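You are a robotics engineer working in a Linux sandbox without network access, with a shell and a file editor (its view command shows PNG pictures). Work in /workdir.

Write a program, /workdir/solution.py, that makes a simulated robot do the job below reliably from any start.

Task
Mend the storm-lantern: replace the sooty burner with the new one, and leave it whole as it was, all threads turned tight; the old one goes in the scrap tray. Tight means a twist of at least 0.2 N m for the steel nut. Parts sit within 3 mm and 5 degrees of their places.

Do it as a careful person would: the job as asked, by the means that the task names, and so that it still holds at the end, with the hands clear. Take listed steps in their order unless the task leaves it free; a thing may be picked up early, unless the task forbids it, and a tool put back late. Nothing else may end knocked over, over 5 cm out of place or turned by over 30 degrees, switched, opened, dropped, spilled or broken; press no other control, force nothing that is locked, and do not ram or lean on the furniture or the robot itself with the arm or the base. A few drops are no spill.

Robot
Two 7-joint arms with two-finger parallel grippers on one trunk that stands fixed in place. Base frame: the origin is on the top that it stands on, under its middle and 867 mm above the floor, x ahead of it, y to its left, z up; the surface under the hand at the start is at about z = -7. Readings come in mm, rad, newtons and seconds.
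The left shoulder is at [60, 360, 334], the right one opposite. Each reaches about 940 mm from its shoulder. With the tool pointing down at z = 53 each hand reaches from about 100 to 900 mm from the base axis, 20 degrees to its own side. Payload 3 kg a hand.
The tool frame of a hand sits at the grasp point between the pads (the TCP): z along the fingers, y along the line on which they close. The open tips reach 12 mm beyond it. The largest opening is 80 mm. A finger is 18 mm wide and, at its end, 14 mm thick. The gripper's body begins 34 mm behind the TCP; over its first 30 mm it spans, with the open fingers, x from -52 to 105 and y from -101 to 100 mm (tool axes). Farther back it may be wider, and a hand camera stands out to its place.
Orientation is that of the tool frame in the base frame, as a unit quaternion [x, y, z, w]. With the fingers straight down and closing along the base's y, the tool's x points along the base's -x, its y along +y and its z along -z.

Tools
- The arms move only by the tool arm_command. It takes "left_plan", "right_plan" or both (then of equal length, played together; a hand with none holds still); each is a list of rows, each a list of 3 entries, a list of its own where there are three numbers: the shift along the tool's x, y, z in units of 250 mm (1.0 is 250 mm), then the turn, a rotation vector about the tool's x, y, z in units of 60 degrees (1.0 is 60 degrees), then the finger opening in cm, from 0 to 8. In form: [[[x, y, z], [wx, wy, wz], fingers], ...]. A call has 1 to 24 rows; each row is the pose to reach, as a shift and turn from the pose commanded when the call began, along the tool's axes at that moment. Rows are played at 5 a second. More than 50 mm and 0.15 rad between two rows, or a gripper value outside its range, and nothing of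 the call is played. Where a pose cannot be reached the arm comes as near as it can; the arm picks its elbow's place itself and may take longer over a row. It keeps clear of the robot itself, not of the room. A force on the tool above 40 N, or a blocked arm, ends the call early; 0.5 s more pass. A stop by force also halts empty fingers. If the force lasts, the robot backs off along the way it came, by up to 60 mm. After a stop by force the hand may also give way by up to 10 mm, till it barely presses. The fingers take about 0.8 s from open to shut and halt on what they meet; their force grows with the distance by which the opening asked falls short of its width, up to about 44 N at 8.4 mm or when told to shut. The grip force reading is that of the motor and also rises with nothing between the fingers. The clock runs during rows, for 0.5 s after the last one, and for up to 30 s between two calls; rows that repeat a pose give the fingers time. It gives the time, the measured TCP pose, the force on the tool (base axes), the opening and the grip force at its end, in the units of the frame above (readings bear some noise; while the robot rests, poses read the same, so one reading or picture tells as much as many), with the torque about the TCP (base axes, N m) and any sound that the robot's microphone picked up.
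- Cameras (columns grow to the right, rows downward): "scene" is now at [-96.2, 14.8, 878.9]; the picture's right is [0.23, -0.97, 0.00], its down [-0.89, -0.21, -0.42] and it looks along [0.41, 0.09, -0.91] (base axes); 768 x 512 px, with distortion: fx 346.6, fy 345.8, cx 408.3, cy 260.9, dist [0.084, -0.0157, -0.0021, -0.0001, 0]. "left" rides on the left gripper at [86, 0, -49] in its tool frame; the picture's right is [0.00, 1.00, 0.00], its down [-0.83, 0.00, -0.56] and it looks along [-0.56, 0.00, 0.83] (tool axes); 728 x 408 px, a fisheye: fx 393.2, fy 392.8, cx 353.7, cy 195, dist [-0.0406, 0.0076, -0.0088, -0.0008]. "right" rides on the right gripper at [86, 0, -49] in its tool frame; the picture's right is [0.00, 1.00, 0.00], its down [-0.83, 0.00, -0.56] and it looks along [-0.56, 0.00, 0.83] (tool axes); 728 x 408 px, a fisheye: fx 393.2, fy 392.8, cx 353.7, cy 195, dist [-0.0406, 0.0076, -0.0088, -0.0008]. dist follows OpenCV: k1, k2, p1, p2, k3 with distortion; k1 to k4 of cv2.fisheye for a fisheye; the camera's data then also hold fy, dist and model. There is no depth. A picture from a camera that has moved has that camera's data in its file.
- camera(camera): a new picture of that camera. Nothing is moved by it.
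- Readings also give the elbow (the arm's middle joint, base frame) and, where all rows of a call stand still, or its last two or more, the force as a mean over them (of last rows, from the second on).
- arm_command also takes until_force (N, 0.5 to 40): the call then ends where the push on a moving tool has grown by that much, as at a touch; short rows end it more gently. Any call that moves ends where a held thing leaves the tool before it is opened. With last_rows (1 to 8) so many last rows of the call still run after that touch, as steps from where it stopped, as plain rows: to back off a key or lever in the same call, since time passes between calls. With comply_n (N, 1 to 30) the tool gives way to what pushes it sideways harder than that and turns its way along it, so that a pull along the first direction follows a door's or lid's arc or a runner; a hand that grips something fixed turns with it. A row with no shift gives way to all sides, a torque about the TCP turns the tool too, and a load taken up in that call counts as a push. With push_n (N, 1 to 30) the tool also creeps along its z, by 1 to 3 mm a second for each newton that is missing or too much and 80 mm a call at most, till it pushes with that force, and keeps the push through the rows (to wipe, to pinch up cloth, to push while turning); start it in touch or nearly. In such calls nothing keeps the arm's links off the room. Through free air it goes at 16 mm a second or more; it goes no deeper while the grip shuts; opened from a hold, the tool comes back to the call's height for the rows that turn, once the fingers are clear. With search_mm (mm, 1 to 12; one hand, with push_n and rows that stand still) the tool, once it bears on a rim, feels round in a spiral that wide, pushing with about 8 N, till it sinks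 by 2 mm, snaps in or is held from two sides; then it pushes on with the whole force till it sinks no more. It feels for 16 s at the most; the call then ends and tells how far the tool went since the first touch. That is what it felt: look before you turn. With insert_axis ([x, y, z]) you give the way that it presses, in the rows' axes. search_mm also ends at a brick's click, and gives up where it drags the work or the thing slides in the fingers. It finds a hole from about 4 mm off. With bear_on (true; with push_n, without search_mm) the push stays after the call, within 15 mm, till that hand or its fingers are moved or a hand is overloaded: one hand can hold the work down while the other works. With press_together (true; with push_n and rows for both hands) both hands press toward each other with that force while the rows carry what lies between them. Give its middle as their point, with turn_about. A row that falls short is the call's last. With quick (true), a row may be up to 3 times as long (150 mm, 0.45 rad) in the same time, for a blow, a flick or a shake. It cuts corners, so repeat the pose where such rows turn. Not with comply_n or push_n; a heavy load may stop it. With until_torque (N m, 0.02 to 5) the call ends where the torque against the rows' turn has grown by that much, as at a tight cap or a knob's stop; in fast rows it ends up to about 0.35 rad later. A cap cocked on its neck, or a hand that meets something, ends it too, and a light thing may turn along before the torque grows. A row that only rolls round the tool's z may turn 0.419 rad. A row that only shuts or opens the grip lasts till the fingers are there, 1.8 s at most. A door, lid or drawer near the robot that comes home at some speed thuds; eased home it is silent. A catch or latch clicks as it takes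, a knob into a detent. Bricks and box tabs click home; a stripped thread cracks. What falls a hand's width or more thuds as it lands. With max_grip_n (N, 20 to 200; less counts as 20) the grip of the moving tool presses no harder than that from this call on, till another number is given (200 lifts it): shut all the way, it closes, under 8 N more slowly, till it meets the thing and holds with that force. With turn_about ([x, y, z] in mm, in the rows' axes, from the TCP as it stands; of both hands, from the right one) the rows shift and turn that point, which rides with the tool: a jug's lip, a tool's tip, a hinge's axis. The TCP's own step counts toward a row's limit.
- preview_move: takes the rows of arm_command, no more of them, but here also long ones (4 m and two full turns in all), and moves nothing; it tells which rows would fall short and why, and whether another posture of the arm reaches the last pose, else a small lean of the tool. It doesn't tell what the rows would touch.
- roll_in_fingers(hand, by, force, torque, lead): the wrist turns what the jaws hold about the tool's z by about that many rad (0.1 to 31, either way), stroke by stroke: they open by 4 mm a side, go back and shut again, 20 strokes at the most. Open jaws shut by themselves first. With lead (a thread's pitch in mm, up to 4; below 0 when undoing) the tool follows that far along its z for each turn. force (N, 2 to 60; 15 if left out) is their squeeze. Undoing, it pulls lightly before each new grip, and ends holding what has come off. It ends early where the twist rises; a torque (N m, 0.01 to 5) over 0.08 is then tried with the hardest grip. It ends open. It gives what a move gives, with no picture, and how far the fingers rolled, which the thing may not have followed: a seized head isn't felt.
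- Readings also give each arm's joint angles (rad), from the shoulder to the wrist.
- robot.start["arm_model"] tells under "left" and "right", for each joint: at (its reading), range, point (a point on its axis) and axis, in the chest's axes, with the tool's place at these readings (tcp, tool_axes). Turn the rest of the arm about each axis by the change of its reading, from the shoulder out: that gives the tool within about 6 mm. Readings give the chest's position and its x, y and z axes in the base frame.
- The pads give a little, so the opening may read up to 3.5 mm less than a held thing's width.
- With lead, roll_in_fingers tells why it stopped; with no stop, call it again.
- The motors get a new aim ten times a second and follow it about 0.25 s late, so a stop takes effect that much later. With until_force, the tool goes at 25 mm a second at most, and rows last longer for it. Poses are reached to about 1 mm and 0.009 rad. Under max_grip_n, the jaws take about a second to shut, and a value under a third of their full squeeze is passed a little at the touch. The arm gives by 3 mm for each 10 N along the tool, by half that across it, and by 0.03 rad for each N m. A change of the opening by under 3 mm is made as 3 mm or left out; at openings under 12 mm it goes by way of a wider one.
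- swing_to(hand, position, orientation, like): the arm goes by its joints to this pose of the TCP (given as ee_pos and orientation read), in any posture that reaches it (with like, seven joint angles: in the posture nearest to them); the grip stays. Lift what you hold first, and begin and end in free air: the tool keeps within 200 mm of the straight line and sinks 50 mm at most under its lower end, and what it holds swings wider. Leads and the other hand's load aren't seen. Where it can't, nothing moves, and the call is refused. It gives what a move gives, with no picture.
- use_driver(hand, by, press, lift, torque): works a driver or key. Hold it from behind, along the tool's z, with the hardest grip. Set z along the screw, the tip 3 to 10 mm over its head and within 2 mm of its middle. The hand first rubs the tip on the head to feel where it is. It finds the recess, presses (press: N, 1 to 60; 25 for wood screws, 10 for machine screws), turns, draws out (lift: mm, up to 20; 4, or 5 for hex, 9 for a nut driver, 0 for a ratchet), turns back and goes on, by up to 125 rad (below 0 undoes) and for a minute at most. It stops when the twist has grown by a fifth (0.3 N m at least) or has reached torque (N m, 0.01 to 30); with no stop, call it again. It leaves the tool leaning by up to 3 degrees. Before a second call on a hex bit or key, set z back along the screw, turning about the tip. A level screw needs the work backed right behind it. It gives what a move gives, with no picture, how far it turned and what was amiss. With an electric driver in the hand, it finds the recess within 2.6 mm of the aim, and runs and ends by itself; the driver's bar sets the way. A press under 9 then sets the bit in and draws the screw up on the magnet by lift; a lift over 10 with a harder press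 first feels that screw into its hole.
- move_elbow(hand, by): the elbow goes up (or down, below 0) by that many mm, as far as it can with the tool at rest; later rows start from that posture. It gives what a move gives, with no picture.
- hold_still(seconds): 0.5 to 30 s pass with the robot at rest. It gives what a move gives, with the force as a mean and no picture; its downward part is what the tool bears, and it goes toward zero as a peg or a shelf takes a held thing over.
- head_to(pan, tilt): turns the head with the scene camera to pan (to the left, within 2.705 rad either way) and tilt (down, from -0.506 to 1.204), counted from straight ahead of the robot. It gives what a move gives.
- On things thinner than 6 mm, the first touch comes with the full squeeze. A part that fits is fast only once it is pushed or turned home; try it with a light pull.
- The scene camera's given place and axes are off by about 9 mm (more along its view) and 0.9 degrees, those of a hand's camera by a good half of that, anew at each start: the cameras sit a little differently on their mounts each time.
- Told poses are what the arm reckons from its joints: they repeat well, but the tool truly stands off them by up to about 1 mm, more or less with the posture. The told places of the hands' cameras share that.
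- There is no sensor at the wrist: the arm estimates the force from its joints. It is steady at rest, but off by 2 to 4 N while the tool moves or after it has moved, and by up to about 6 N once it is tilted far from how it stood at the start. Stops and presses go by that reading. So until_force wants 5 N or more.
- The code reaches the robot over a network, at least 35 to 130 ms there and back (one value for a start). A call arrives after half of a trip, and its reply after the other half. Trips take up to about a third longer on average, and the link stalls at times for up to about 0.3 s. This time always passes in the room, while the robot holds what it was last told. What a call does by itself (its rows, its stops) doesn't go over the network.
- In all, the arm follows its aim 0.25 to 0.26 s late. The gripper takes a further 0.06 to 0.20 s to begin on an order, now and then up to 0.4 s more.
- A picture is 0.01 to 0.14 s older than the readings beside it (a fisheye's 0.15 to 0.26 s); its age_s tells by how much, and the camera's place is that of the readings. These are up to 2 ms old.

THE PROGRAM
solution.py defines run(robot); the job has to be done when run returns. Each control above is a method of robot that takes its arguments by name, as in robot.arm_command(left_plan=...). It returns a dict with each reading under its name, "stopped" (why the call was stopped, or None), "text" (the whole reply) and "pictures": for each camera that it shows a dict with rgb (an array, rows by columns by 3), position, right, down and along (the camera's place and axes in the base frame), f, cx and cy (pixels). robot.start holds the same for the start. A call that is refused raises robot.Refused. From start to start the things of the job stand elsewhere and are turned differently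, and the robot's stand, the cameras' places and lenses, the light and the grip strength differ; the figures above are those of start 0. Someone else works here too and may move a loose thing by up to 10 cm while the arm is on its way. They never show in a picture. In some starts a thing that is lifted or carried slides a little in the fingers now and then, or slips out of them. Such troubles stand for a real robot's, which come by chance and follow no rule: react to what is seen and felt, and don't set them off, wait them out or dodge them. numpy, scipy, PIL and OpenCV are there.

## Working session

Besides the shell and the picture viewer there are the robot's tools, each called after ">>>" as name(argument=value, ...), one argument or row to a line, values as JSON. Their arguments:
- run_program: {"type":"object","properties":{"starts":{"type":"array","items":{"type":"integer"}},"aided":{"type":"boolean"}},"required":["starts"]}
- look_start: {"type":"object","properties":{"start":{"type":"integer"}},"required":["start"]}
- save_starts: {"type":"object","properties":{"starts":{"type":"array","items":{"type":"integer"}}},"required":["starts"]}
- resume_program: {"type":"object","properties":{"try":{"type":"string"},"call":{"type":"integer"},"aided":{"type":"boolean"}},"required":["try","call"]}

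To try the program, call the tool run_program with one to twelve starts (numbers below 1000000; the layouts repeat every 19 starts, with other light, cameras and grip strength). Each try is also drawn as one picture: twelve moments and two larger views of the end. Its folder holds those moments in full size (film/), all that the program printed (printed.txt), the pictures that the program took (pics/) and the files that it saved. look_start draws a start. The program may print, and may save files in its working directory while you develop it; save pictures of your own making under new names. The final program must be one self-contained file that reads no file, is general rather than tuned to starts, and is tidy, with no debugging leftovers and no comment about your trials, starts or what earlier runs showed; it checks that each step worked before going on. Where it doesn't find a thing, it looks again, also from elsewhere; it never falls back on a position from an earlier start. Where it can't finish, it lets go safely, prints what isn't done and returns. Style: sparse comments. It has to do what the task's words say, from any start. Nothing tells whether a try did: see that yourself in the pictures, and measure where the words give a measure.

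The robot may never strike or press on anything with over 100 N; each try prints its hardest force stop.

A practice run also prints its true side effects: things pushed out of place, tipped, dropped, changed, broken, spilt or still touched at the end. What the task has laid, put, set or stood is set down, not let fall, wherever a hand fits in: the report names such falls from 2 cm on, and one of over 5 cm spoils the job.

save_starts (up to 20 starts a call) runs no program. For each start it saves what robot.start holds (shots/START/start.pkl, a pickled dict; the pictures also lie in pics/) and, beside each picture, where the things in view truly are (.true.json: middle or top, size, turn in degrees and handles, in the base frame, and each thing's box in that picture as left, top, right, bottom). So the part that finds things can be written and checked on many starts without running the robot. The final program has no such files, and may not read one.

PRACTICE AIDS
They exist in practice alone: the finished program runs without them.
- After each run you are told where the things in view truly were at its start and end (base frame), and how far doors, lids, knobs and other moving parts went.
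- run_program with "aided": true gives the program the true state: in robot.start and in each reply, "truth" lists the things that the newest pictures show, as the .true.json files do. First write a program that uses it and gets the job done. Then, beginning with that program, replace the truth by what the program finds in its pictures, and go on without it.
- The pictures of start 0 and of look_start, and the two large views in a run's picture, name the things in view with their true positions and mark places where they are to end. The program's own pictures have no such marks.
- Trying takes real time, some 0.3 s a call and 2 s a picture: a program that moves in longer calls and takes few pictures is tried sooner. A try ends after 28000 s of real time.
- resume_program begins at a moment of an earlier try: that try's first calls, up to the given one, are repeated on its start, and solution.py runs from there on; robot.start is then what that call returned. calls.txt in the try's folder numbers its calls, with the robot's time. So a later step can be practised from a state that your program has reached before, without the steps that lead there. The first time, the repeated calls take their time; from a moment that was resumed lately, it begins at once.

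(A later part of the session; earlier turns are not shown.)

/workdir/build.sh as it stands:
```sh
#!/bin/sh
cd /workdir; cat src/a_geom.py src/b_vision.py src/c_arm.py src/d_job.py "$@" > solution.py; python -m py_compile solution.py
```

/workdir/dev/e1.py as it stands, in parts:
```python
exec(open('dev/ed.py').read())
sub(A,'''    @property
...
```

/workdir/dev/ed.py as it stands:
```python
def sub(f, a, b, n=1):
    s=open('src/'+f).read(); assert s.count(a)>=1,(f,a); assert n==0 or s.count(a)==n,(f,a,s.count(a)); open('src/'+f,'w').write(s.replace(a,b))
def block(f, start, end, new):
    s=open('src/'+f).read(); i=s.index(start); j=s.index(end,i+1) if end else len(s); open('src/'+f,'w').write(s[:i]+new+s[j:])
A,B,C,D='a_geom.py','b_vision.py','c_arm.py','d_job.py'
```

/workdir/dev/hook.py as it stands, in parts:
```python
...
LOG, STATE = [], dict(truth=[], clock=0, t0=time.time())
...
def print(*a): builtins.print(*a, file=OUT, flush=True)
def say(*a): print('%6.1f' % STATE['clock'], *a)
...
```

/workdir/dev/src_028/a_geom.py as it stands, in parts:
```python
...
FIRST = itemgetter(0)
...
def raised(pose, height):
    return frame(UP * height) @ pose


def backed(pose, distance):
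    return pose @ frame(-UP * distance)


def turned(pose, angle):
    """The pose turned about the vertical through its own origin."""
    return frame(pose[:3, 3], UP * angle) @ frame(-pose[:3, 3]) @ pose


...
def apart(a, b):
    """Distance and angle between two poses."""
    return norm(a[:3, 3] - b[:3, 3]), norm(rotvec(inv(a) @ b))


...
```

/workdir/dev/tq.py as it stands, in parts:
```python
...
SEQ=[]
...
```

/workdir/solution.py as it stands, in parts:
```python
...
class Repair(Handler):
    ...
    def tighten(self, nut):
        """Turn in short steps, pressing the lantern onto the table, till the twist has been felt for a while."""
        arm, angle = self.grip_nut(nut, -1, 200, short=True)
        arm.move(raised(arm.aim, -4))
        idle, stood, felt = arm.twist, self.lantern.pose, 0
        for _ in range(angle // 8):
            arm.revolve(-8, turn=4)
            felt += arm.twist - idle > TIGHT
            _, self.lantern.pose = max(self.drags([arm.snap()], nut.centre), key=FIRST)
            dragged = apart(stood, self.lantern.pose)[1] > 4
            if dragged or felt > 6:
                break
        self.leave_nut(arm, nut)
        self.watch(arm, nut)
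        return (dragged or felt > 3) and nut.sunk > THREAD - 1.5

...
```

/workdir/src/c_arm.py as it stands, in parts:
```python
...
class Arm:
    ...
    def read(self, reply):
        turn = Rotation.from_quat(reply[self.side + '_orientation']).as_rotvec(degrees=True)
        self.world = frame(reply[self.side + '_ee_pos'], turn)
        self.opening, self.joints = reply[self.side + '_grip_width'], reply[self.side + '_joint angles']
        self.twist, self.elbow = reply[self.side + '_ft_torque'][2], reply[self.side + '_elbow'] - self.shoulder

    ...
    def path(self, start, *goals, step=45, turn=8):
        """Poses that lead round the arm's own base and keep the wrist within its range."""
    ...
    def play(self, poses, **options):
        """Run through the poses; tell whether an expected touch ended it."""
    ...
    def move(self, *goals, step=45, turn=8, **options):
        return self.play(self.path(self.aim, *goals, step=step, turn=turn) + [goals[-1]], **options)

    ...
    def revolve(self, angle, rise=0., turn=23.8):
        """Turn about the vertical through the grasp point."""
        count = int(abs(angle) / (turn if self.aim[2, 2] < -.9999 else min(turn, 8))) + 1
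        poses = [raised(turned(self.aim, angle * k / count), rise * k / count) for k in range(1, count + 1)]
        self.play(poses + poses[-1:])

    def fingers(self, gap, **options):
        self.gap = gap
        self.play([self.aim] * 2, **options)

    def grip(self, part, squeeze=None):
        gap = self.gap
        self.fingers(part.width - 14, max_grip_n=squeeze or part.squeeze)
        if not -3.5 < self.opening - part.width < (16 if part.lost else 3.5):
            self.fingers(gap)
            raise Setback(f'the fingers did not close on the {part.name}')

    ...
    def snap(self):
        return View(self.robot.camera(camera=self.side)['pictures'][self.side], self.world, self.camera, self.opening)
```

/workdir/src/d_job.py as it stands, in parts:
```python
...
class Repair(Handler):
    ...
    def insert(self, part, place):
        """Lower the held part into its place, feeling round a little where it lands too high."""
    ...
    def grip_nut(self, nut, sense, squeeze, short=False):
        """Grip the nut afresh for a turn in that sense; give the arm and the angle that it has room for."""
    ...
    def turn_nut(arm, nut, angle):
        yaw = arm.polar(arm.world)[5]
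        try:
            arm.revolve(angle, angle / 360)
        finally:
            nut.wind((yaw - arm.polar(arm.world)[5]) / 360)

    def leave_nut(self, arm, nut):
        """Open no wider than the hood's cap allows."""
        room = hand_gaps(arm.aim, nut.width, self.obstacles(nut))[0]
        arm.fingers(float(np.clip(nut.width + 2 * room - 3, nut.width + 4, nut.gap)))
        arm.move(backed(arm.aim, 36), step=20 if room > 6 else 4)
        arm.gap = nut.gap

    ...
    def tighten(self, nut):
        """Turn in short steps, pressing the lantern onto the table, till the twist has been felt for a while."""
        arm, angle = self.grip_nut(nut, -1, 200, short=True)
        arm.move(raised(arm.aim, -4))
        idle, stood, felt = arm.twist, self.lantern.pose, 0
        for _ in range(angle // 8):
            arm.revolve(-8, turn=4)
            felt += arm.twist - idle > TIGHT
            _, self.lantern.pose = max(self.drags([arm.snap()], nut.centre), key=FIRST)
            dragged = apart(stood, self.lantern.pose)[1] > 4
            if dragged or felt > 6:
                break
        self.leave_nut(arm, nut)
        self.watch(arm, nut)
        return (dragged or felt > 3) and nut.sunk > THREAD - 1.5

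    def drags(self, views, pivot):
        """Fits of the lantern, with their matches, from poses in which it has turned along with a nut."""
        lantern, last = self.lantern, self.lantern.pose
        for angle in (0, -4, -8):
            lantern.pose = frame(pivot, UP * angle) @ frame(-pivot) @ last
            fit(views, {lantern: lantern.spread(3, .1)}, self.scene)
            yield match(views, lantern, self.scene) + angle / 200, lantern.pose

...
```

View /tmp/m.png

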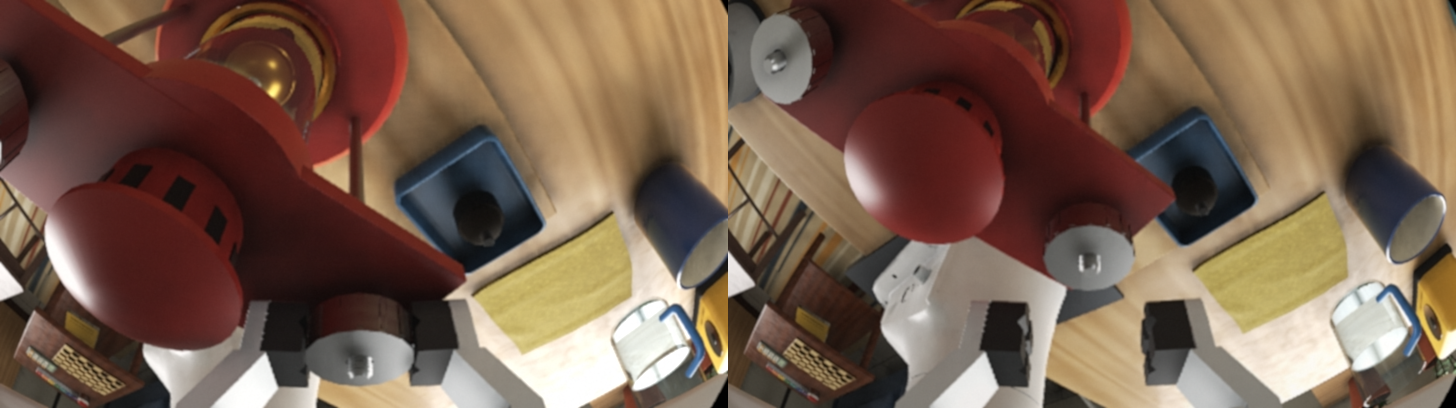

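```bash
cd /workdir && cat > /tmp/a.py <<'E'
import sys; sys.path.insert(0,'dev')
from tq import *
np.set_printoptions(precision=2,suppress=True,linewidth=200)
R=[]
for name,a,d in SEQ:
    least=None
    for j in range(len(d)):
        if j==0 or a[j,6]!=a[j-1,6]: least=a[j,0]
        least=min(least,a[j,0])
        if a[j,0]-least>.25: break
    else: print('never',name); continue
    R.append((j+1,len(d),d[j+1:].sum(),d[j+1:j+6].sum(),a[:j+1,1].max(),d[j],least))
    if d[j]>5 or d[j+1:j+6].sum()>10: print(name,R[-1])
print('steps, old steps, lost all, lost 5, max tz, d, least'); print(np.percentile(R,[0,5,25,50,75,95,100],axis=0), np.mean(R,0))
E
python3 /tmp/a.py
cat > dev/jolt.py <<'E'


def exp_steps(self):
    yield 'a', self.draw_back
    yield 'b', self.get_bearings
    def loosen(nut):
        arm, angle = self.grip_nut(nut, 1, 200)
        self.turn_nut(arm, nut, min(angle, 120))
        self.leave_nut(arm, nut)
        return True
    def cycle(nut, squeeze, press, k):
        arm, angle = self.grip_nut(nut, -1, squeeze, short=True)
        arm.fingers(32)
        arm.revolve(-angle / 2 + 24 - 7 * (k % 4))
        for _ in range(3):
            arm.grip(nut, squeeze)
            if arm.opening < 25.75 or _ == 2: break
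            arm.fingers(32); arm.revolve(8)
        if press: arm.move(raised(arm.aim, -press))
        def burner():
            arm.snap(); T = {x['name']: x for x in STATE['truth']}
            return [(T[n]['centre'], T[n]['yaw']) for n in ('sooty burner', 'red lantern tank') if n in T]
        jumps = []
        try:
            for _ in range(10):
                before = arm.world
                arm.play([turned(arm.aim, -4 * min(j, 24 - j)) for j in range(1, 25)])
                jumps.append(apart(before, arm.world)[0])
        finally:
            say('CYC', squeeze, press, arm.opening, len(jumps), '%.1f' % max(jumps[1:] + [0]), burner())
        arm.fingers(31); arm.move(backed(arm.aim, 36), step=10); arm.gap = 36
        return True
    for nut in self.nuts:
        yield 'c', partial(loosen, nut)
        for k in range(9):
            yield 'd', partial(cycle, nut, *((200, 4), (200, 0), (30, 4))[k % 3], k)
        yield 'e', partial(self.tighten, nut)
Repair.steps = exp_steps
E
python3 - <<'E'
exec(open('dev/ed.py').read())
sub(D,'''        """Turn in short steps, pressing the lantern onto the table, till the twist has been felt for a while."""
''','''        """Turn in short steps, pressing the lantern onto the table, till the twist is felt and the nut stalls:
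        then its corners pry the fingers apart, or the lantern turns along."""
''')
sub(D,'''        idle, stood, felt = arm.twist, self.lantern.pose, 0
''','''        idle, stood, narrowest, felt = arm.twist, self.lantern.pose, arm.opening, 0
''')
sub(D,'''            _, self.lantern.pose = max(self.drags([arm.snap()], nut.centre), key=FIRST)
            dragged = apart(stood, self.lantern.pose)[1] > 4
            if dragged or felt > 6:
''','''            narrowest = min(narrowest, arm.opening)
            _, self.lantern.pose = max(self.drags([arm.snap()], nut.centre), key=FIRST)
            tight = felt and arm.opening > narrowest + .25 or apart(stood, self.lantern.pose)[1] > 4
            if tight:
''')
sub(D,"return (dragged or felt > 3) and","return (tight or felt > 6) and")
sub(D,"nut.width + 2 * room - 3,","nut.width + 2 * room - 9,")
E
cat dev/hook.py dev/jolt.py > /tmp/h.py && ./build.sh /tmp/h.py
```

```text
020_start60 (10, 13, np.float64(0.0), np.float64(0.0), np.float64(0.53), np.float64(6.0), np.float64(25.4))
026_start54 (91, 100, np.float64(47.0), np.float64(24.0), np.float64(0.86), np.float64(1.0), np.float64(25.5))
never 027_start58
027_start74 (7, 13, np.float64(5.0), np.float64(5.0), np.float64(0.38), np.float64(7.0), np.float64(25.5))
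029_start92 (6, 28, np.float64(18.0), np.float64(11.0), np.float64(0.2), np.float64(6.0), np.float64(25.9))
never 029_start92
steps, old steps, lost all, lost 5, max tz, d, least
[[  3.    11.     0.     0.     0.17  -1.    25.4 ]
 [  7.    12.     0.     0.     0.26  -0.    25.4 ]
 [  9.    13.     1.     1.     0.37   1.    25.5 ]
 [ 10.    15.     2.     2.     0.46   1.    25.5 ]
 [ 11.    24.75   5.     2.     0.53   3.    25.6 ]
 [ 13.3   36.    10.     8.15   0.69   5.    25.8 ]
 [ 91.   100.    47.    24.     0.86   7.    25.9 ]] [11.6  19.68  4.01  2.4   0.46  1.9  25.56]
```

```bash
cd /workdir && python3 - <<'E'
exec(open('dev/ed.py').read())
sub(D,"nut.width + 2 * room - 9,","nut.width + 2 * room - 3,")
sub(D,"narrowest + .25","narrowest + .35")
sub(D,"        for _ in range(angle // 8):\n","        for _ in range(angle // 10):  # ends well short of the hood's cap\n")
E
cat dev/hook.py dev/jolt.py > /tmp/h.py && ./build.sh /tmp/h.py; grep -n "def tighten" -A19 solution.py
```

```text
1613:    def tighten(self, nut):
1614-        """Turn in short steps, pressing the lantern onto the table, till the twist is felt and the nut stalls:
1615-        then its corners pry the fingers apart, or the lantern turns along."""
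1616-        arm, angle = self.grip_nut(nut, -1, 200, short=True)
1617-        arm.move(raised(arm.aim, -4))
1618-        idle, stood, narrowest, felt = arm.twist, self.lantern.pose, arm.opening, 0
1619-        for _ in range(angle // 10):  # ends well short of the hood's cap
1620-            arm.revolve(-8, turn=4)
1621-            felt += arm.twist - idle > TIGHT
1622-            narrowest = min(narrowest, arm.opening)
1623-            _, self.lantern.pose = max(self.drags([arm.snap()], nut.centre), key=FIRST)
1624-            tight = felt and arm.opening > narrowest + .35 or apart(stood, self.lantern.pose)[1] > 4
1625-            if tight:
1626-                break
1627-        self.leave_nut(arm, nut)
1628-        self.watch(arm, nut)
1629-        return (tight or felt > 6) and nut.sunk > THREAD - 1.5
1630-
1631-    def drags(self, views, pivot):
1632-        """Fits of the lantern, with their matches, from poses in which it has turned along with a nut."""
```

>>> run_program(
  starts=[96,97,98,99,100,102,103,104],
  aided=true,
)

```text
start 96: the program ran to its end; ended at 1693 s after 733 calls; force stops 0; side effects: none; picture: runs/035_start96/film.png
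truly, at the start (base frame, mm): red lantern tank middle [248.0, -30.0, 96.0], turned -102.0 degrees; new burner middle [302.0, 185.0, 26.0], turned -39.0 degrees; glass chimney middle [248.0, -30.0, 107.0], turned -102.0 degrees; red lantern hood middle [248.0, -30.0, 176.0], turned -102.0 degrees; steel nut middle [259.0, 24.0, 176.0], turned -102.0 degrees; steel nut middle [237.0, -84.0, 176.0], turned -102.0 degrees; sooty burner middle [248.0, -30.0, 65.0], turned -102.0 degrees; scrap top [240.0, -207.0, 7.0], turned -110.0 degrees; nut cracker lever middle [660.0, 17.0, 200.0], turned to -75.0 degrees (shut -75.0, open 4.0); pressing cup middle [647.0, 287.0, 196.0], slid to 82.0 (shut 0.0, open 82.0); soda maker head middle [746.0, -306.0, 320.0], turned to 80.0 degrees (shut 0.0, open 80.0); filter tap middle [615.0, -541.0, 181.0], turned to 0.0 degrees (shut 0.0, open 90.0); gas button middle [801.0, -300.0, 329.0], slid to -0.0 (shut 0.0, open 5.0); tumbler middle [601.0, 151.0, 37.0], turned -84.0 degrees; filter top middle [754.0, -526.0, 344.0], turned -84.0 degrees; soda bottle middle [569.0, -204.0, 94.0], turned -84.0 degrees
truly, at the end (base frame, mm): red lantern tank middle [256.0, -38.0, 96.0], turned -102.0 degrees; new burner middle [305.0, 183.0, 26.0], turned -39.0 degrees; glass chimney middle [257.0, -38.0, 107.0], turned -102.0 degrees; red lantern hood middle [256.0, -38.0, 176.0], turned -102.0 degrees; steel nut middle [267.0, 16.0, 176.0], turned -121.0 degrees; steel nut middle [245.0, -92.0, 176.0], turned -122.0 degrees; sooty burner middle [256.0, -38.0, 65.0], turned -102.0 degrees; scrap top [242.0, -210.0, 7.0], turned -110.0 degrees; wind-up lamp switch middle [585.0, -725.0, 127.0], turned to -11.0 degrees (shut -11.0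, open 11.0); water jug middle [438.0, -650.0, 69.0], turned 66.0 degrees; filter tap middle [615.0, -541.0, 181.0], turned to 0.0 degrees (shut 0.0, open 90.0)
truly, parts that move: nut cracker lever turns from -75 (shut) to 4 (open) degrees: -75 at the start, -75 to -75 on the way, -75 at the end; pressing cup slides from 0 (shut) to 82 (open) mm: 82 at the start, 82 to 82 on the way, 82 at the end; soda maker head turns from 0 (shut) to 80 (open) degrees: 80 at the start, 80 to 80 on the way, 80 at the end; filter tap turns from 0 (shut) to 90 (open) degrees: 0 at the start, 0 to 0 on the way, 0 at the end; gas button slides from 0 (shut) to 5 (open) mm: -0 at the start, -0 to -0 on the way, -0 at the end; wind-up lamp switch turns from -11 (shut) to 11 (open) degrees: -11 at the start, -11 to -11 on the way, -11 at the end

start 97: the program ran to its end; ended at 1789 s after 843 calls; force stops 0; side effects: none; picture: runs/035_start97/film.png
truly, at the start (base frame, mm): red lantern tank middle [234.0, -165.0, 99.0], turned -130.0 degrees; new burner middle [218.0, 16.0, 30.0], turned 145.0 degrees; glass chimney middle [234.0, -165.0, 111.0], turned -130.0 degrees; red lantern hood middle [234.0, -165.0, 179.0], turned -130.0 degrees; steel nut middle [270.0, -123.0, 179.0], turned -130.0 degrees; steel nut middle [199.0, -208.0, 179.0], turned -130.0 degrees; sooty burner middle [234.0, -165.0, 68.0], turned -130.0 degrees; scrap top [276.0, -361.0, 11.0], turned -88.0 degrees; nut cracker lever middle [675.0, 0.0, 204.0], turned to -75.0 degrees (shut -75.0, open 4.0); soda maker head middle [751.0, -326.0, 324.0], turned to 80.0 degrees (shut 0.0, open 80.0); soda bottle middle [577.0, -218.0, 98.0], turned -86.0 degrees; filter tap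 middle [613.0, -557.0, 185.0], turned to 0.0 degrees (shut 0.0, open 90.0); pecan middle [583.0, -93.0, 8.0], turned -6.0 degrees; pressing cup middle [671.0, 270.0, 199.0], slid to 82.0 (shut 0.0, open 82.0); nut cracker middle [621.0, -5.0, 35.0], turned -86.0 degrees; pecan middle [628.0, -89.0, 8.0], turned -6.0 degrees
truly, at the end (base frame, mm): red lantern tank middle [239.0, -171.0, 99.0], turned -138.0 degrees; new burner middle [220.0, 13.0, 30.0], turned 145.0 degrees; glass chimney middle [239.0, -171.0, 111.0], turned -138.0 degrees; red lantern hood middle [239.0, -171.0, 179.0], turned -138.0 degrees; steel nut middle [280.0, -135.0, 179.0], turned -163.0 degrees; steel nut middle [198.0, -208.0, 179.0], turned -168.0 degrees; sooty burner middle [239.0, -172.0, 68.0], turned -138.0 degrees; scrap top [278.0, -364.0, 11.0], turned -88.0 degrees; wind-up lamp switch middle [578.0, -740.0, 130.0], turned to -11.0 degrees (shut -11.0, open 11.0); water jug middle [432.0, -660.0, 73.0], turned 64.0 degrees; filter tap middle [613.0, -557.0, 185.0], turned to 0.0 degrees (shut 0.0, open 90.0); wind-up lamp middle [579.0, -770.0, 63.0], turned -86.0 degrees
truly, parts that move: nut cracker lever turns from -75 (shut) to 4 (open) degrees: -75 at the start, -75 to -75 on the way, -75 at the end; soda maker head turns from 0 (shut) to 80 (open) degrees: 80 at the start, 80 to 80 on the way, 80 at the end; filter tap turns from 0 (shut) to 90 (open) degrees: 0 at the start, 0 to 0 on the way, 0 at the end; pressing cup slides from 0 (shut) to 82 (open) mm: 82 at the start, 82 to 82 on the way, 82 at the end; wind-up lamp switch turns from -11 (shut) to 11 (open) degrees: -11 at the start, -11 to -11 on the way, -11 at the end

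start 98: the program ran to its end; ended at 1688 s after 749 calls; force stops 0; side effects: none; picture: runs/035_start98/film.png
truly, at the start (base frame, mm): red lantern tank middle [273.0, 106.0, 101.0], turned -105.0 degrees; new burner middle [243.0, 342.0, 31.0], turned -178.0 degrees; glass chimney middle [273.0, 106.0, 112.0], turned -105.0 degrees; red lantern hood middle [273.0, 106.0, 181.0], turned -105.0 degrees; steel nut middle [287.0, 159.0, 181.0], turned -105.0 degrees; steel nut middle [259.0, 53.0, 181.0], turned -105.0 degrees; sooty burner middle [273.0, 106.0, 70.0], turned -105.0 degrees; scrap top [289.0, -154.0, 12.0], turned -94.0 degrees; soda maker head middle [710.0, -203.0, 325.0], turned to 80.0 degrees (shut 0.0, open 80.0); gas button middle [765.0, -205.0, 334.0], slid to -0.0 (shut 0.0, open 5.0); pressing cup middle [703.0, 398.0, 201.0], slid to 82.0 (shut 0.0, open 82.0); filter top middle [685.0, -422.0, 349.0], turned -93.0 degrees; soda maker middle [702.0, -202.0, 164.0], turned -93.0 degrees; nut cracker lever middle [674.0, 129.0, 205.0], turned to -75.0 degrees (shut -75.0, open 4.0); orange half middle [516.0, 429.0, 30.0], turned -93.0 degrees; soda bottle middle [551.0, -75.0, 99.0], turned -93.0 degrees
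truly, at the end (base frame, mm): red lantern tank middle [284.0, 100.0, 101.0], turned -104.0 degrees; new burner middle [247.0, 341.0, 31.0], turned -178.0 degrees; glass chimney middle [285.0, 100.0, 112.0], turned -104.0 degrees; red lantern hood middle [284.0, 100.0, 181.0], turned -104.0 degrees; steel nut middle [297.0, 153.0, 181.0], turned -121.0 degrees; steel nut middle [271.0, 47.0, 181.0], turned -124.0 degrees; sooty burner middle [284.0, 100.0, 70.0], turned -104.0 degrees; scrap top [293.0, -155.0, 12.0], turned -94.0 degrees; wind-up lamp switch middle [487.0, -593.0, 132.0], turned to -11.0 degrees (shut -11.0, open 11.0); lamp crank middle [481.0, -729.0, 48.0], turned to -0.0 degrees (shut 0.0, open 360.0); coffee caddy middle [389.0, 653.0, 42.0], turned -93.0 degrees; wind-up lamp middle [485.0, -623.0, 64.0], turned -93.0 degrees; coffee bean jar middle [523.0, 737.0, 49.0], turned -93.0 degrees
truly, parts that move: soda maker head turns from 0 (shut) to 80 (open) degrees: 80 at the start, 80 to 80 on the way, 80 at the end; gas button slides from 0 (shut) to 5 (open) mm: -0 at the start, -0 to -0 on the way, -0 at the end; pressing cup slides from 0 (shut) to 82 (open) mm: 82 at the start, 82 to 82 on the way, 82 at the end; nut cracker lever turns from -75 (shut) to 4 (open) degrees: -75 at the start, -75 to -75 on the way, -75 at the end; filter tap turns from 0 (shut) to 90 (open) degrees: 0 at the start, 0 to 0 on the way, 0 at the end; wind-up lamp switch turns from -11 (shut) to 11 (open) degrees: -11 at the start, -11 to -11 on the way, -11 at the end; lamp crank turns from 0 (shut) to 360 (open) degrees: -0 at the start, -0 to -0 on the way, -0 at the end

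start 99: the program ran to its end; ended at 1656 s after 729 calls; force stops 0; side effects: none; picture: runs/035_start99/film.png
truly, at the start (base frame, mm): red lantern tank middle [224.0, 190.0, 100.0], turned -79.0 degrees; new burner middle [189.0, 366.0, 30.0], turned -163.0 degrees; glass chimney middle [224.0, 190.0, 111.0], turned -79.0 degrees; red lantern hood middle [224.0, 190.0, 180.0], turned -79.0 degrees; steel nut middle [213.0, 244.0, 180.0], turned -79.0 degrees; steel nut middle [235.0, 136.0, 180.0], turned -79.0 degrees; sooty burner middle [224.0, 190.0, 69.0], turned -79.0 degrees; scrap top [214.0, 3.0, 11.0], turned -108.0 degrees; pressing cup middle [666.0, 456.0, 200.0], slid to 82.0 (shut 0.0, open 82.0); nut cracker lever middle [659.0, 186.0, 205.0], turned to -75.0 degrees (shut -75.0, open 4.0); orange half middle [477.0, 472.0, 29.0], turned -88.0 degrees; orange half middle [474.0, 547.0, 29.0], turned -88.0 degrees; orange half middle [410.0, 507.0, 29.0], turned -88.0 degrees; soda maker head middle [722.0, -142.0, 324.0], turned to 80.0 degrees (shut 0.0, open 80.0); round serving board middle [454.0, 509.0, 4.0], turned -88.0 degrees; soda bottle middle [553.0, -28.0, 98.0], turned -88.0 degrees
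truly, at the end (base frame, mm): red lantern tank middle [224.0, 199.0, 100.0], turned -77.0 degrees; new burner middle [189.0, 369.0, 30.0], turned -163.0 degrees; glass chimney middle [224.0, 199.0, 111.0], turned -77.0 degrees; red lantern hood middle [224.0, 199.0, 180.0], turned -77.0 degrees; steel nut middle [212.0, 253.0, 180.0], turned -97.0 degrees; steel nut middle [236.0, 146.0, 180.0], turned -98.0 degrees; sooty burner middle [224.0, 199.0, 69.0], turned -77.0 degrees; scrap top [214.0, 7.0, 11.0], turned -108.0 degrees; wind-up lamp switch middle [531.0, -549.0, 131.0], turned to -11.0 degrees (shut -11.0, open 11.0); coffee bean jar middle [459.0, 779.0, 48.0], turned -88.0 degrees; coffee caddy middle [333.0, 685.0, 41.0], turned -88.0 degrees; lamp crank middle [535.0, -686.0, 47.0], turned to -0.0 degrees (shut 0.0, open 360.0)
truly, parts that move: pressing cup slides from 0 (shut) to 82 (open) mm: 82 at the start, 82 to 82 on the way, 82 at the end; nut cracker lever turns from -75 (shut) to 4 (open) degrees: -75 at the start, -75 to -75 on the way, -75 at the end; soda maker head turns from 0 (shut) to 80 (open) degrees: 80 at the start, 80 to 80 on the way, 80 at the end; gas button slides from 0 (shut) to 5 (open) mm: -0 at the start, -0 to -0 on the way, -0 at the end; wind-up lamp switch turns from -11 (shut) to 11 (open) degrees: -11 at the start, -11 to -11 on the way, -11 at the end; filter tap turns from 0 (shut) to 90 (open) degrees: 0 at the start, 0 to 0 on the way, 0 at the end; lamp crank turns from 0 (shut) to 360 (open) degrees: -0 at the start, -0 to -0 on the way, -0 at the end

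start 100: the program ran to its end; ended at 1760 s after 805 calls; force stops 0; side effects: none; picture: runs/035_start100/film.png
truly, at the start (base frame, mm): red lantern tank middle [258.0, 32.0, 96.0], turned -114.0 degrees; new burner middle [182.0, 175.0, 27.0], turned 65.0 degrees; glass chimney middle [258.0, 32.0, 108.0], turned -114.0 degrees; red lantern hood middle [258.0, 32.0, 176.0], turned -114.0 degrees; steel nut middle [280.0, 82.0, 176.0], turned -114.0 degrees; steel nut middle [236.0, -19.0, 176.0], turned -114.0 degrees; sooty burner middle [258.0, 32.0, 65.0], turned -114.0 degrees; scrap top [296.0, -145.0, 8.0], turned -91.0 degrees; soda maker head middle [700.0, -178.0, 321.0], turned to 80.0 degrees (shut 0.0, open 80.0); pressing cup middle [675.0, 423.0, 196.0], slid to 82.0 (shut 0.0, open 82.0); nut cracker lever middle [654.0, 153.0, 201.0], turned to -75.0 degrees (shut -75.0, open 4.0); gas button middle [755.0, -178.0, 329.0], slid to -0.0 (shut 0.0, open 5.0); filter top middle [681.0, -397.0, 345.0], turned -91.0 degrees; filter tap middle [541.0, -395.0, 182.0], turned to 0.0 degrees (shut 0.0, open 90.0); filter crock middle [658.0, -397.0, 215.0], turned -91.0 degrees; tumbler middle [613.0, 294.0, 37.0], turned -91.0 degrees
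truly, at the end (base frame, mm): red lantern tank middle [265.0, 30.0, 96.0], turned -120.0 degrees; new burner middle [185.0, 172.0, 27.0], turned 65.0 degrees; glass chimney middle [267.0, 30.0, 108.0], turned -120.0 degrees; red lantern hood middle [265.0, 30.0, 176.0], turned -120.0 degrees; steel nut middle [293.0, 77.0, 176.0], turned -143.0 degrees; steel nut middle [237.0, -18.0, 176.0], turned -140.0 degrees; sooty burner middle [266.0, 30.0, 65.0], turned -120.0 degrees; scrap top [300.0, -148.0, 8.0], turned -91.0 degrees; wind-up lamp switch middle [488.0, -574.0, 127.0], turned to -11.0 degrees (shut -11.0, open 11.0); lamp crank middle [485.0, -710.0, 44.0], turned to -0.0 degrees (shut 0.0, open 360.0); coffee bean jar middle [486.0, 756.0, 45.0], turned -91.0 degrees; coffee caddy middle [355.0, 669.0, 37.0], turned -91.0 degrees; wind-up lamp middle [487.0, -604.0, 60.0], turned -91.0 degrees
truly, parts that move: soda maker head turns from 0 (shut) to 80 (open) degrees: 80 at the start, 80 to 80 on the way, 80 at the end; pressing cup slides from 0 (shut) to 82 (open) mm: 82 at the start, 82 to 82 on the way, 82 at the end; nut cracker lever turns from -75 (shut) to 4 (open) degrees: -75 at the start, -75 to -75 on the way, -75 at the end; gas button slides from 0 (shut) to 5 (open) mm: -0 at the start, -0 to -0 on the way, -0 at the end; filter tap turns from 0 (shut) to 90 (open) degrees: 0 at the start, 0 to 0 on the way, 0 at the end; wind-up lamp switch turns from -11 (shut) to 11 (open) degrees: -11 at the start, -11 to -11 on the way, -11 at the end; lamp crank turns from 0 (shut) to 360 (open) degrees: -0 at the start, -0 to -0 on the way, -0 at the end

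start 102: the program ran to its end; ended at 1712 s after 758 calls; force stops 0; side effects: none; picture: runs/035_start102/film.png
truly, at the start (base frame, mm): red lantern tank middle [225.0, -183.0, 97.0], turned -69.0 degrees; new burner middle [169.0, -20.0, 28.0], turned -67.0 degrees; glass chimney middle [225.0, -183.0, 109.0], turned -69.0 degrees; red lantern hood middle [225.0, -183.0, 177.0], turned -69.0 degrees; steel nut middle [205.0, -132.0, 177.0], turned -69.0 degrees; steel nut middle [245.0, -235.0, 177.0], turned -69.0 degrees; sooty burner middle [225.0, -183.0, 66.0], turned -69.0 degrees; scrap top [275.0, -343.0, 9.0], turned -83.0 degrees; nut cracker lever middle [639.0, 10.0, 202.0], turned to -75.0 degrees (shut -75.0, open 4.0); filter tap middle [604.0, -549.0, 183.0], turned to 0.0 degrees (shut 0.0, open 90.0); water jug middle [429.0, -661.0, 71.0], turned 67.0 degrees; mug middle [460.0, -473.0, 42.0], turned -63.0 degrees; soda bottle middle [552.0, -213.0, 96.0], turned -83.0 degrees; wind-up lamp switch middle [577.0, -734.0, 128.0], turned to -11.0 degrees (shut -11.0, open 11.0); pecan middle [552.0, -87.0, 6.0], turned -3.0 degrees; wiping cloth middle [322.0, -526.0, -2.0], its own corners [[235.0, -453.0, 2.0], [249.0, -609.0, -2.0], [406.0, -597.0, 1.0], [391.0, -441.0, -2.0]], 100% lying open
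truly, at the end (base frame, mm): red lantern tank middle [230.0, -189.0, 97.0], turned -70.0 degrees; new burner middle [170.0, -23.0, 28.0], turned -67.0 degrees; glass chimney middle [230.0, -189.0, 109.0], turned -70.0 degrees; red lantern hood middle [229.0, -189.0, 177.0], turned -70.0 degrees; steel nut middle [210.0, -138.0, 177.0], turned -87.0 degrees; steel nut middle [249.0, -241.0, 177.0], turned -90.0 degrees; sooty burner middle [230.0, -189.0, 66.0], turned -70.0 degrees; scrap top [276.0, -345.0, 9.0], turned -83.0 degrees; wind-up lamp switch middle [577.0, -734.0, 128.0], turned to -11.0 degrees (shut -11.0, open 11.0); water jug middle [429.0, -661.0, 71.0], turned 67.0 degrees; filter tap middle [604.0, -549.0, 183.0], turned to 0.0 degrees (shut 0.0, open 90.0); wind-up lamp middle [581.0, -763.0, 61.0], turned -83.0 degrees; filter top middle [743.0, -532.0, 346.0], turned -83.0 degrees
truly, parts that move: nut cracker lever turns from -75 (shut) to 4 (open) degrees: -75 at the start, -75 to -75 on the way, -75 at the end; filter tap turns from 0 (shut) to 90 (open) degrees: 0 at the start, 0 to 0 on the way, 0 at the end; wind-up lamp switch turns from -11 (shut) to 11 (open) degrees: -11 at the start, -11 to -11 on the way, -11 at the end; soda maker head turns from 0 (shut) to 80 (open) degrees: 80 at the start, 80 to 80 on the way, 80 at the end; pressing cup slides from 0 (shut) to 82 (open) mm: 82 at the start, 82 to 82 on the way, 82 at the end

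start 103: the program ran to its end; ended at 1717 s after 762 calls; force stops 0; side effects: none; picture: runs/035_start103/film.png
truly, at the start (base frame, mm): red lantern tank middle [276.0, 38.0, 97.0], turned -91.0 degrees; new burner middle [171.0, 290.0, 27.0], turned 152.0 degrees; glass chimney middle [276.0, 38.0, 108.0], turned -91.0 degrees; red lantern hood middle [276.0, 38.0, 177.0], turned -91.0 degrees; steel nut middle [276.0, 93.0, 177.0], turned -91.0 degrees; steel nut middle [275.0, -17.0, 177.0], turned -91.0 degrees; sooty burner middle [276.0, 38.0, 66.0], turned -91.0 degrees; scrap top [331.0, -131.0, 8.0], turned -83.0 degrees; nut cracker lever middle [645.0, 214.0, 202.0], turned to -75.0 degrees (shut -75.0, open 4.0); filter top middle [747.0, -328.0, 345.0], turned -83.0 degrees; filter tap middle [608.0, -345.0, 182.0], turned to 0.0 degrees (shut 0.0, open 90.0); soda maker head middle [735.0, -108.0, 321.0], turned to 80.0 degrees (shut 0.0, open 80.0); pressing cup middle [628.0, 484.0, 197.0], slid to 82.0 (shut 0.0, open 82.0); filter crock middle [724.0, -331.0, 215.0], turned -83.0 degrees; tumbler middle [584.0, 348.0, 38.0], turned -83.0 degrees; nut cracker middle [591.0, 207.0, 33.0], turned -83.0 degrees
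truly, at the end (base frame, mm): red lantern tank middle [282.0, 31.0, 97.0], turned -92.0 degrees; new burner middle [173.0, 288.0, 27.0], turned 152.0 degrees; glass chimney middle [281.0, 30.0, 108.0], turned -92.0 degrees; red lantern hood middle [282.0, 31.0, 177.0], turned -92.0 degrees; steel nut middle [283.0, 86.0, 177.0], turned -112.0 degrees; steel nut middle [280.0, -24.0, 177.0], turned -113.0 degrees; sooty burner middle [281.0, 31.0, 66.0], turned -92.0 degrees; scrap top [334.0, -134.0, 8.0], turned -83.0 degrees; coffee bean jar middle [395.0, 788.0, 45.0], turned -83.0 degrees; coffee caddy middle [277.0, 683.0, 38.0], turned -83.0 degrees; wind-up lamp switch middle [580.0, -529.0, 128.0], turned to -11.0 degrees (shut -11.0, open 11.0)
truly, parts that move: nut cracker lever turns from -75 (shut) to 4 (open) degrees: -75 at the start, -75 to -75 on the way, -75 at the end; filter tap turns from 0 (shut) to 90 (open) degrees: 0 at the start, 0 to 0 on the way, 0 at the end; soda maker head turns from 0 (shut) to 80 (open) degrees: 80 at the start, 80 to 80 on the way, 80 at the end; pressing cup slides from 0 (shut) to 82 (open) mm: 82 at the start, 82 to 82 on the way, 82 at the end; wind-up lamp switch turns from -11 (shut) to 11 (open) degrees: -11 at the start, -11 to -11 on the way, -11 at the end; lamp crank turns from 0 (shut) to 360 (open) degrees: -0 at the start, -0 to -0 on the way, -0 at the end

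start 104: the program ran to its end; ended at 1748 s after 768 calls; force stops 0; side effects: none; picture: runs/035_start104/film.png
truly, at the start (base frame, mm): red lantern tank middle [219.0, -134.0, 94.0], turned -65.0 degrees; new burner middle [150.0, 46.0, 24.0], turned -78.0 degrees; glass chimney middle [219.0, -134.0, 105.0], turned -65.0 degrees; red lantern hood middle [219.0, -134.0, 174.0], turned -65.0 degrees; steel nut middle [196.0, -85.0, 174.0], turned -65.0 degrees; steel nut middle [243.0, -184.0, 174.0], turned -65.0 degrees; sooty burner middle [219.0, -134.0, 63.0], turned -65.0 degrees; scrap top [312.0, -290.0, 5.0], turned -148.0 degrees; nut cracker lever middle [638.0, -39.0, 198.0], turned to -75.0 degrees (shut -75.0, open 4.0); pressing cup middle [589.0, 226.0, 194.0], slid to 82.0 (shut 0.0, open 82.0); soda maker head middle [768.0, -347.0, 318.0], turned to 80.0 degrees (shut 0.0, open 80.0); filter tap middle [671.0, -598.0, 179.0], turned to 0.0 degrees (shut 0.0, open 90.0); soda bottle middle [579.0, -271.0, 92.0], turned -76.0 degrees; tumbler middle [562.0, 86.0, 35.0], turned -76.0 degrees; nut cracker middle [586.0, -52.0, 30.0], turned -76.0 degrees; mug middle [519.0, -540.0, 38.0], turned -56.0 degrees
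truly, at the end (base frame, mm): red lantern tank middle [226.0, -142.0, 94.0], turned -65.0 degrees; new burner middle [153.0, 43.0, 24.0], turned -78.0 degrees; glass chimney middle [227.0, -142.0, 105.0], turned -65.0 degrees; red lantern hood middle [226.0, -142.0, 174.0], turned -65.0 degrees; steel nut middle [203.0, -92.0, 174.0], turned -83.0 degrees; steel nut middle [249.0, -192.0, 174.0], turned -83.0 degrees; sooty burner middle [226.0, -142.0, 63.0], turned -65.0 degrees; scrap top [314.0, -293.0, 5.0], turned -148.0 degrees; water jug middle [510.0, -731.0, 67.0], turned 74.0 degrees; filter tap middle [671.0, -598.0, 179.0], turned to 0.0 degrees (shut 0.0, open 90.0); wind-up lamp switch middle [667.0, -785.0, 125.0], turned to -11.0 degrees (shut -11.0, open 11.0)
truly, parts that move: nut cracker lever turns from -75 (shut) to 4 (open) degrees: -75 at the start, -75 to -75 on the way, -75 at the end; pressing cup slides from 0 (shut) to 82 (open) mm: 82 at the start, 82 to 82 on the way, 82 at the end; soda maker head turns from 0 (shut) to 80 (open) degrees: 80 at the start, 80 to 80 on the way, 80 at the end; filter tap turns from 0 (shut) to 90 (open) degrees: 0 at the start, 0 to 0 on the way, 0 at the end; wind-up lamp switch turns from -11 (shut) to 11 (open) degrees: -11 at the start, -11 to -11 on the way, -11 at the end
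```

```bash
cd /workdir && ./build.sh; python3 - <<'E'
import re,glob
for f in sorted(glob.glob('runs/035*/log.txt')):
    out=[];n=0
    for l in open(f):
        m=re.search(r'CYC (\d+) (\d) ([\d.]+) (\d+) ([\d.]+) (\[.*\])',l)
        if m:
            t=eval(m.group(6)); n+=1
            if float(m.group(5))>.9 or (len(t)==2 and abs(t[0][1]-t[1][1])>1): out.append(m.group(0)[:24]+str([x[1] for x in t]))
        if 'Trying' in l: out.append(l[:60])
    print(f[5:-8],n,out,open(f).read().count('turn -8 '))
E
grep "turn -8 \|DONE.*tighten" runs/035_start103/log.txt runs/035_start97/log.txt | cut -d: -f2 | sed 's/  */ /g; s/turn -8//' | cut -c1-70
```

```text
035_start100 18 [] 50
035_start102 18 [] 38
035_start103 18 [] 40
035_start104 18 [] 35
035_start96 18 [] 37
035_start97 18 [] 78
035_start98 18 [] 36
035_start99 18 [] 39
 868.5  w 25.9 tz -0.02 [(97, -92), (177, 15), (177, -91)]
 870.6  w 25.9 tz -0.01 [(97, -92), (177, 7), (177, -91)]
 872.8  w 25.9 tz 0.0 [(97, -92), (177, -1), (177, -91)]
 874.8  w 25.9 tz 0.1 [(97, -92), (177, -9), (177, -91)]
 876.8  w 25.9 tz 0.12 [(97, -92), (177, -17), (177, -91)]
 878.8  w 25.9 tz -0.05 [(97, -92), (177, -25), (177, -91)]
 880.8  w 25.9 tz 0.03 [(97, -92), (177, -33), (177, -91)]
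 882.8  w 25.9 tz -0.06 [(97, -92), (177, -41), (177, -92)]
 884.8  w 25.9 tz 0.06 [(97, -92), (177, -49), (177, -92)]
 886.8  w 25.9 tz 0.0 [(97, -92), (177, -57), (177, -92)]
 888.8  w 25.9 tz 0.06 [(97, -92), (177, -65), (177, -92)]
 905.2  w 26.1 tz 0.09 [(97, -92), (177, -73), (177, -92)]
 907.2  w 26.1 tz 0.1 [(97, -92), (177, -81), (177, -92)]
 909.2  w 26.1 tz 0.27 [(97, -92), (177, -89), (177, -92)]
 911.3  w 26.1 tz 0.12 [(97, -92), (177, -96), (177, -92)]
 913.3  w 25.6 tz 0.14 [(97, -92), (177, -98), (177, -92)]
 915.2  w 25.5 tz 0.18 [(97, -92), (177, -99), (177, -92)]
 917.3  w 25.5 tz 0.26 [(97, -92), (177, -105), (177, -92)]
 919.3  w 25.5 tz 0.44 [(97, -92), (177, -111), (177, -92)]
 921.3  w 25.9 tz 0.39 [(97, -93), (177, -113), (177, -92)]
 926.1 DONE #411 tighten ['nut'] real 2017
1650.1  w 26.1 tz 0.05 [(97, -92), (177, -112), (177, 11)]
1652.2  w 26.1 tz 0.08 [(97, -92), (177, -112), (177, 3)]
1654.2  w 26.1 tz 0.06 [(97, -92), (177, -112), (177, -5)]
1656.2  w 26.1 tz 0.11 [(97, -92), (177, -112), (177, -13)]
1658.2  w 26.1 tz 0.14 [(97, -92), (177, -112), (177, -21)]
1660.2  w 26.1 tz 0.08 [(97, -92), (177, -112), (177, -30)]
1662.1  w 26.1 tz 0.17 [(97, -92), (177, -112), (177, -38)]
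1664.1  w 26.1 tz 0.17 [(97, -92), (177, -112), (177, -46)]
1666.0  w 26.1 tz -0.01 [(97, -92), (177, -111), (177, -54)]
1667.9  w 26.1 tz -0.02 [(97, -92), (177, -111), (177, -62)]
1669.9  w 26.1 tz 0.07 [(97, -92), (177, -111), (177, -70)]
1687.6  w 25.9 tz 0.08 [(97, -91), (177, -111), (177, -78)]
1689.7  w 25.9 tz 0.2 [(97, -91), (177, -111), (177, -86)]
1691.7  w 25.9 tz 0.18 [(97, -91), (177, -111), (177, -94)]
1693.7  w 25.9 tz 0.43 [(97, -92), (177, -111), (177, -101)]
1695.7  w 25.9 tz 0.23 [(97, -92), (177, -112), (177, -102)]
1697.6  w 25.5 tz 0.16 [(97, -92), (177, -112), (177, -102)]
1699.5  w 25.5 tz 0.4 [(97, -92), (177, -112), (177, -105)]
1701.4  w 25.5 tz 0.54 [(97, -92), (177, -112), (177, -111)]
1703.3  w 25.9 tz 0.38 [(97, -92), (177, -112), (177, -112)]
1708.3 DONE #760 tighten ['nut'] real 3922
 845.9  w 25.6 tz 0.02 [(99, -131), (180, -4), (179, -131)]
 847.9  w 25.6 tz 0.07 [(99, -132), (180, -12), (179, -131)]
 850.0  w 25.6 tz 0.08 [(99, -132), (180, -20), (179, -131)]
 852.1  w 25.6 tz 0.04 [(99, -132), (180, -28), (179, -131)]
 854.2  w 25.6 tz -0.03 [(99, -132), (180, -36), (179, -131)]
 856.2  w 25.6 tz 0.09 [(99, -132), (180, -44), (179, -131)]
 858.2  w 25.6 tz 0.0 [(99, -132), (180, -52), (179, -131)]
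 860.2  w 25.6 tz -0.01 [(99, -132), (180, -60), (179, -131)]
 862.2  w 25.6 tz 0.05 [(99, -132), (180, -68), (179, -131)]
 864.1  w 25.6 tz -0.07 [(99, -132), (179, -76), (179, -132)]
 866.0  w 25.6 tz 0.08 [(99, -132), (179, -84), (179, -132)]
 868.0  w 25.6 tz -0.05 [(99, -132), (179, -92), (179, -132)]
 889.2  w 25.6 tz -0.08 [(99, -132), (179, -100), (179, -132)]
 891.2  w 25.6 tz -0.03 [(99, -132), (179, -108), (179, -132)]
 893.2  w 25.6 tz -0.12 [(99, -132), (179, -116), (179, -132)]
 895.2  w 25.6 tz 0.06 [(99, -132), (179, -124), (179, -132)]
 897.1  w 25.6 tz 0.15 [(99, -132), (179, -132), (179, -132)]
 899.1  w 25.6 tz 0.25 [(99, -132), (179, -140), (179, -132)]
 901.1  w 25.6 tz 0.23 [(99, -132), (179, -147), (179, -132)]
 903.1  w 25.6 tz 0.36 [(99, -132), (179, -153), (179, -132)]
 905.1  w 25.9 tz 0.38 [(99, -132), (179, -154), (179, -132)]
 907.1  w 25.9 tz 0.08 [(99, -132), (179, -154), (179, -132)]
 923.7  w 25.6 tz 0.29 [(99, -133), (179, -155), (179, -132)]
 925.7  w 25.9 tz 0.46 [(99, -133), (179, -156), (179, -133)]
 927.7  w 25.9 tz 0.07 [(99, -133), (179, -156), (179, -133)]
 929.7  w 25.6 tz 0.08 [(99, -133), (179, -156), (179, -133)]
 931.7  w 25.6 tz 0.32 [(99, -134), (179, -158), (179, -134)]
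 933.7  w 25.9 tz 0.24 [(99, -134), (179, -158), (179, -134)]
 935.6  w 25.9 tz 0.12 [(99, -134), (179, -159), (179, -134)]
 937.5  w 25.6 tz 0.05 [(99, -134), (179, -159), (179, -134)]
 939.5  w 25.6 tz 0.39 [(99, -136), (179, -161), (179, -136)]
 941.4  w 25.9 tz 0.31 [(99, -137), (179, -162), (179, -137)]
 946.4 DONE #440 tighten ['nut'] real 2132
1641.4  w 25.9 tz -0.05 [(99, -136), (179, -161), (180, -29)]
1643.4  w 25.9 tz 0.06 [(99, -136), (179, -161), (180, -37)]
1645.4  w 25.9 tz 0.01 [(99, -136), (179, -161), (180, -46)]
1647.4  w 25.9 tz 0.13 [(99, -136), (179, -161), (180, -54)]
1649.4  w 25.9 tz 0.07 [(99, -136), (179, -161), (180, -62)]
1651.4  w 25.9 tz 0.0 [(99, -136), (179, -161), (180, -70)]
1653.3  w 25.9 tz -0.05 [(99, -136), (179, -161), (179, -78)]
1655.2  w 25.9 tz -0.08 [(99, -136), (179, -161), (179, -86)]
1657.0  w 25.9 tz -0.01 [(99, -136), (179, -161), (179, -94)]
1659.0  w 25.9 tz 0.07 [(99, -136), (179, -161), (179, -103)]
1660.8  w 25.9 tz 0.09 [(99, -136), (179, -161), (179, -111)]
1662.8  w 25.9 tz -0.07 [(99, -136), (179, -161), (179, -119)]
1680.0  w 25.6 tz 0.11 [(99, -136), (179, -161), (179, -127)]
1682.0  w 25.6 tz 0.26 [(99, -136), (179, -161), (179, -135)]
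1684.0  w 25.6 tz 0.25 [(99, -136), (179, -161), (179, -143)]
1686.0  w 25.6 tz 0.46 [(99, -136), (179, -161), (179, -151)]
1687.9  w 25.6 tz 0.48 [(99, -136), (179, -161), (179, -157)]
1689.8  w 25.9 tz 0.3 [(99, -136), (179, -161), (179, -158)]
1691.7  w 25.9 tz 0.11 [(99, -136), (179, -161), (179, -158)]
1693.6  w 25.6 tz -0.09 [(99, -136), (179, -161), (179, -158)]
1695.5  w 25.6 tz 0.32 [(99, -137), (179, -161), (179, -159)]
1697.4  w 25.9 tz 0.33 [(99, -137), (179, -161), (179, -159)]
1699.3  w 25.9 tz 0.21 [(99, -137), (179, -161), (179, -160)]
1701.2  w 25.6 tz 0.17 [(99, -137), (179, -161), (179, -160)]
1718.8  w 25.6 tz 0.22 [(99, -137), (179, -161), (179, -160)]
1720.9  w 25.6 tz 0.47 [(99, -137), (179, -162), (179, -161)]
1722.8  w 25.9 tz 0.27 [(99, -137), (179, -162), (179, -161)]
1724.9  w 25.9 tz 0.03 [(99, -137), (179, -162), (179, -161)]
1726.8  w 25.6 tz 0.23 [(99, -137), (179, -162), (179, -162)]
1728.8  w 25.6 tz 0.32 [(99, -137), (179, -162), (179, -162)]
1730.6  w 25.9 tz 0.15 [(99, -137), (179, -162), (179, -163)]
1732.5  w 25.6 tz 0.1 [(99, -137), (179, -162), (179, -163)]
1734.4  w 25.6 tz 0.2 [(99, -137), (179, -162), (179, -163)]
1736.3  w 25.9 tz 0.44 [(99, -137), (179, -162), (179, -164)]
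1738.2  w 25.9 tz 0.14 [(99, -137), (179, -162), (179, -164)]
1754.0  w 25.6 tz -0.06 [(99, -137), (179, -162), (179, -164)]
1756.3  w 25.6 tz 0.46 [(99, -137), (179, -162), (179, -165)]
1758.3  w 25.9 tz 0.45 [(99, -138), (179, -162), (179, -165)]
1760.3  w 25.9 tz 0.23 [(99, -138), (179, -162), (179, -166)]
1762.3  w 25.6 tz 0.0 [(99, -138), (179, -162), (179, -166)]
1764.2  w 25.6 tz 0.37 [(99, -138), (179, -162), (179, -166)]
1766.1  w 25.9 tz 0.33 [(99, -138), (179, -162), (179, -167)]
1768.0  w 25.9 tz 0.11 [(99, -138), (179, -162), (179, -167)]
1769.9  w 25.6 tz 0.07 [(99, -138), (179, -162), (179, -167)]
1771.8  w 25.6 tz 0.45 [(99, -138), (179, -162), (179, -168)]
1773.6  w 25.9 tz 0.35 [(99, -138), (179, -163), (179, -168)]
1778.7 DONE #840 tighten ['nut'] real 4295
```

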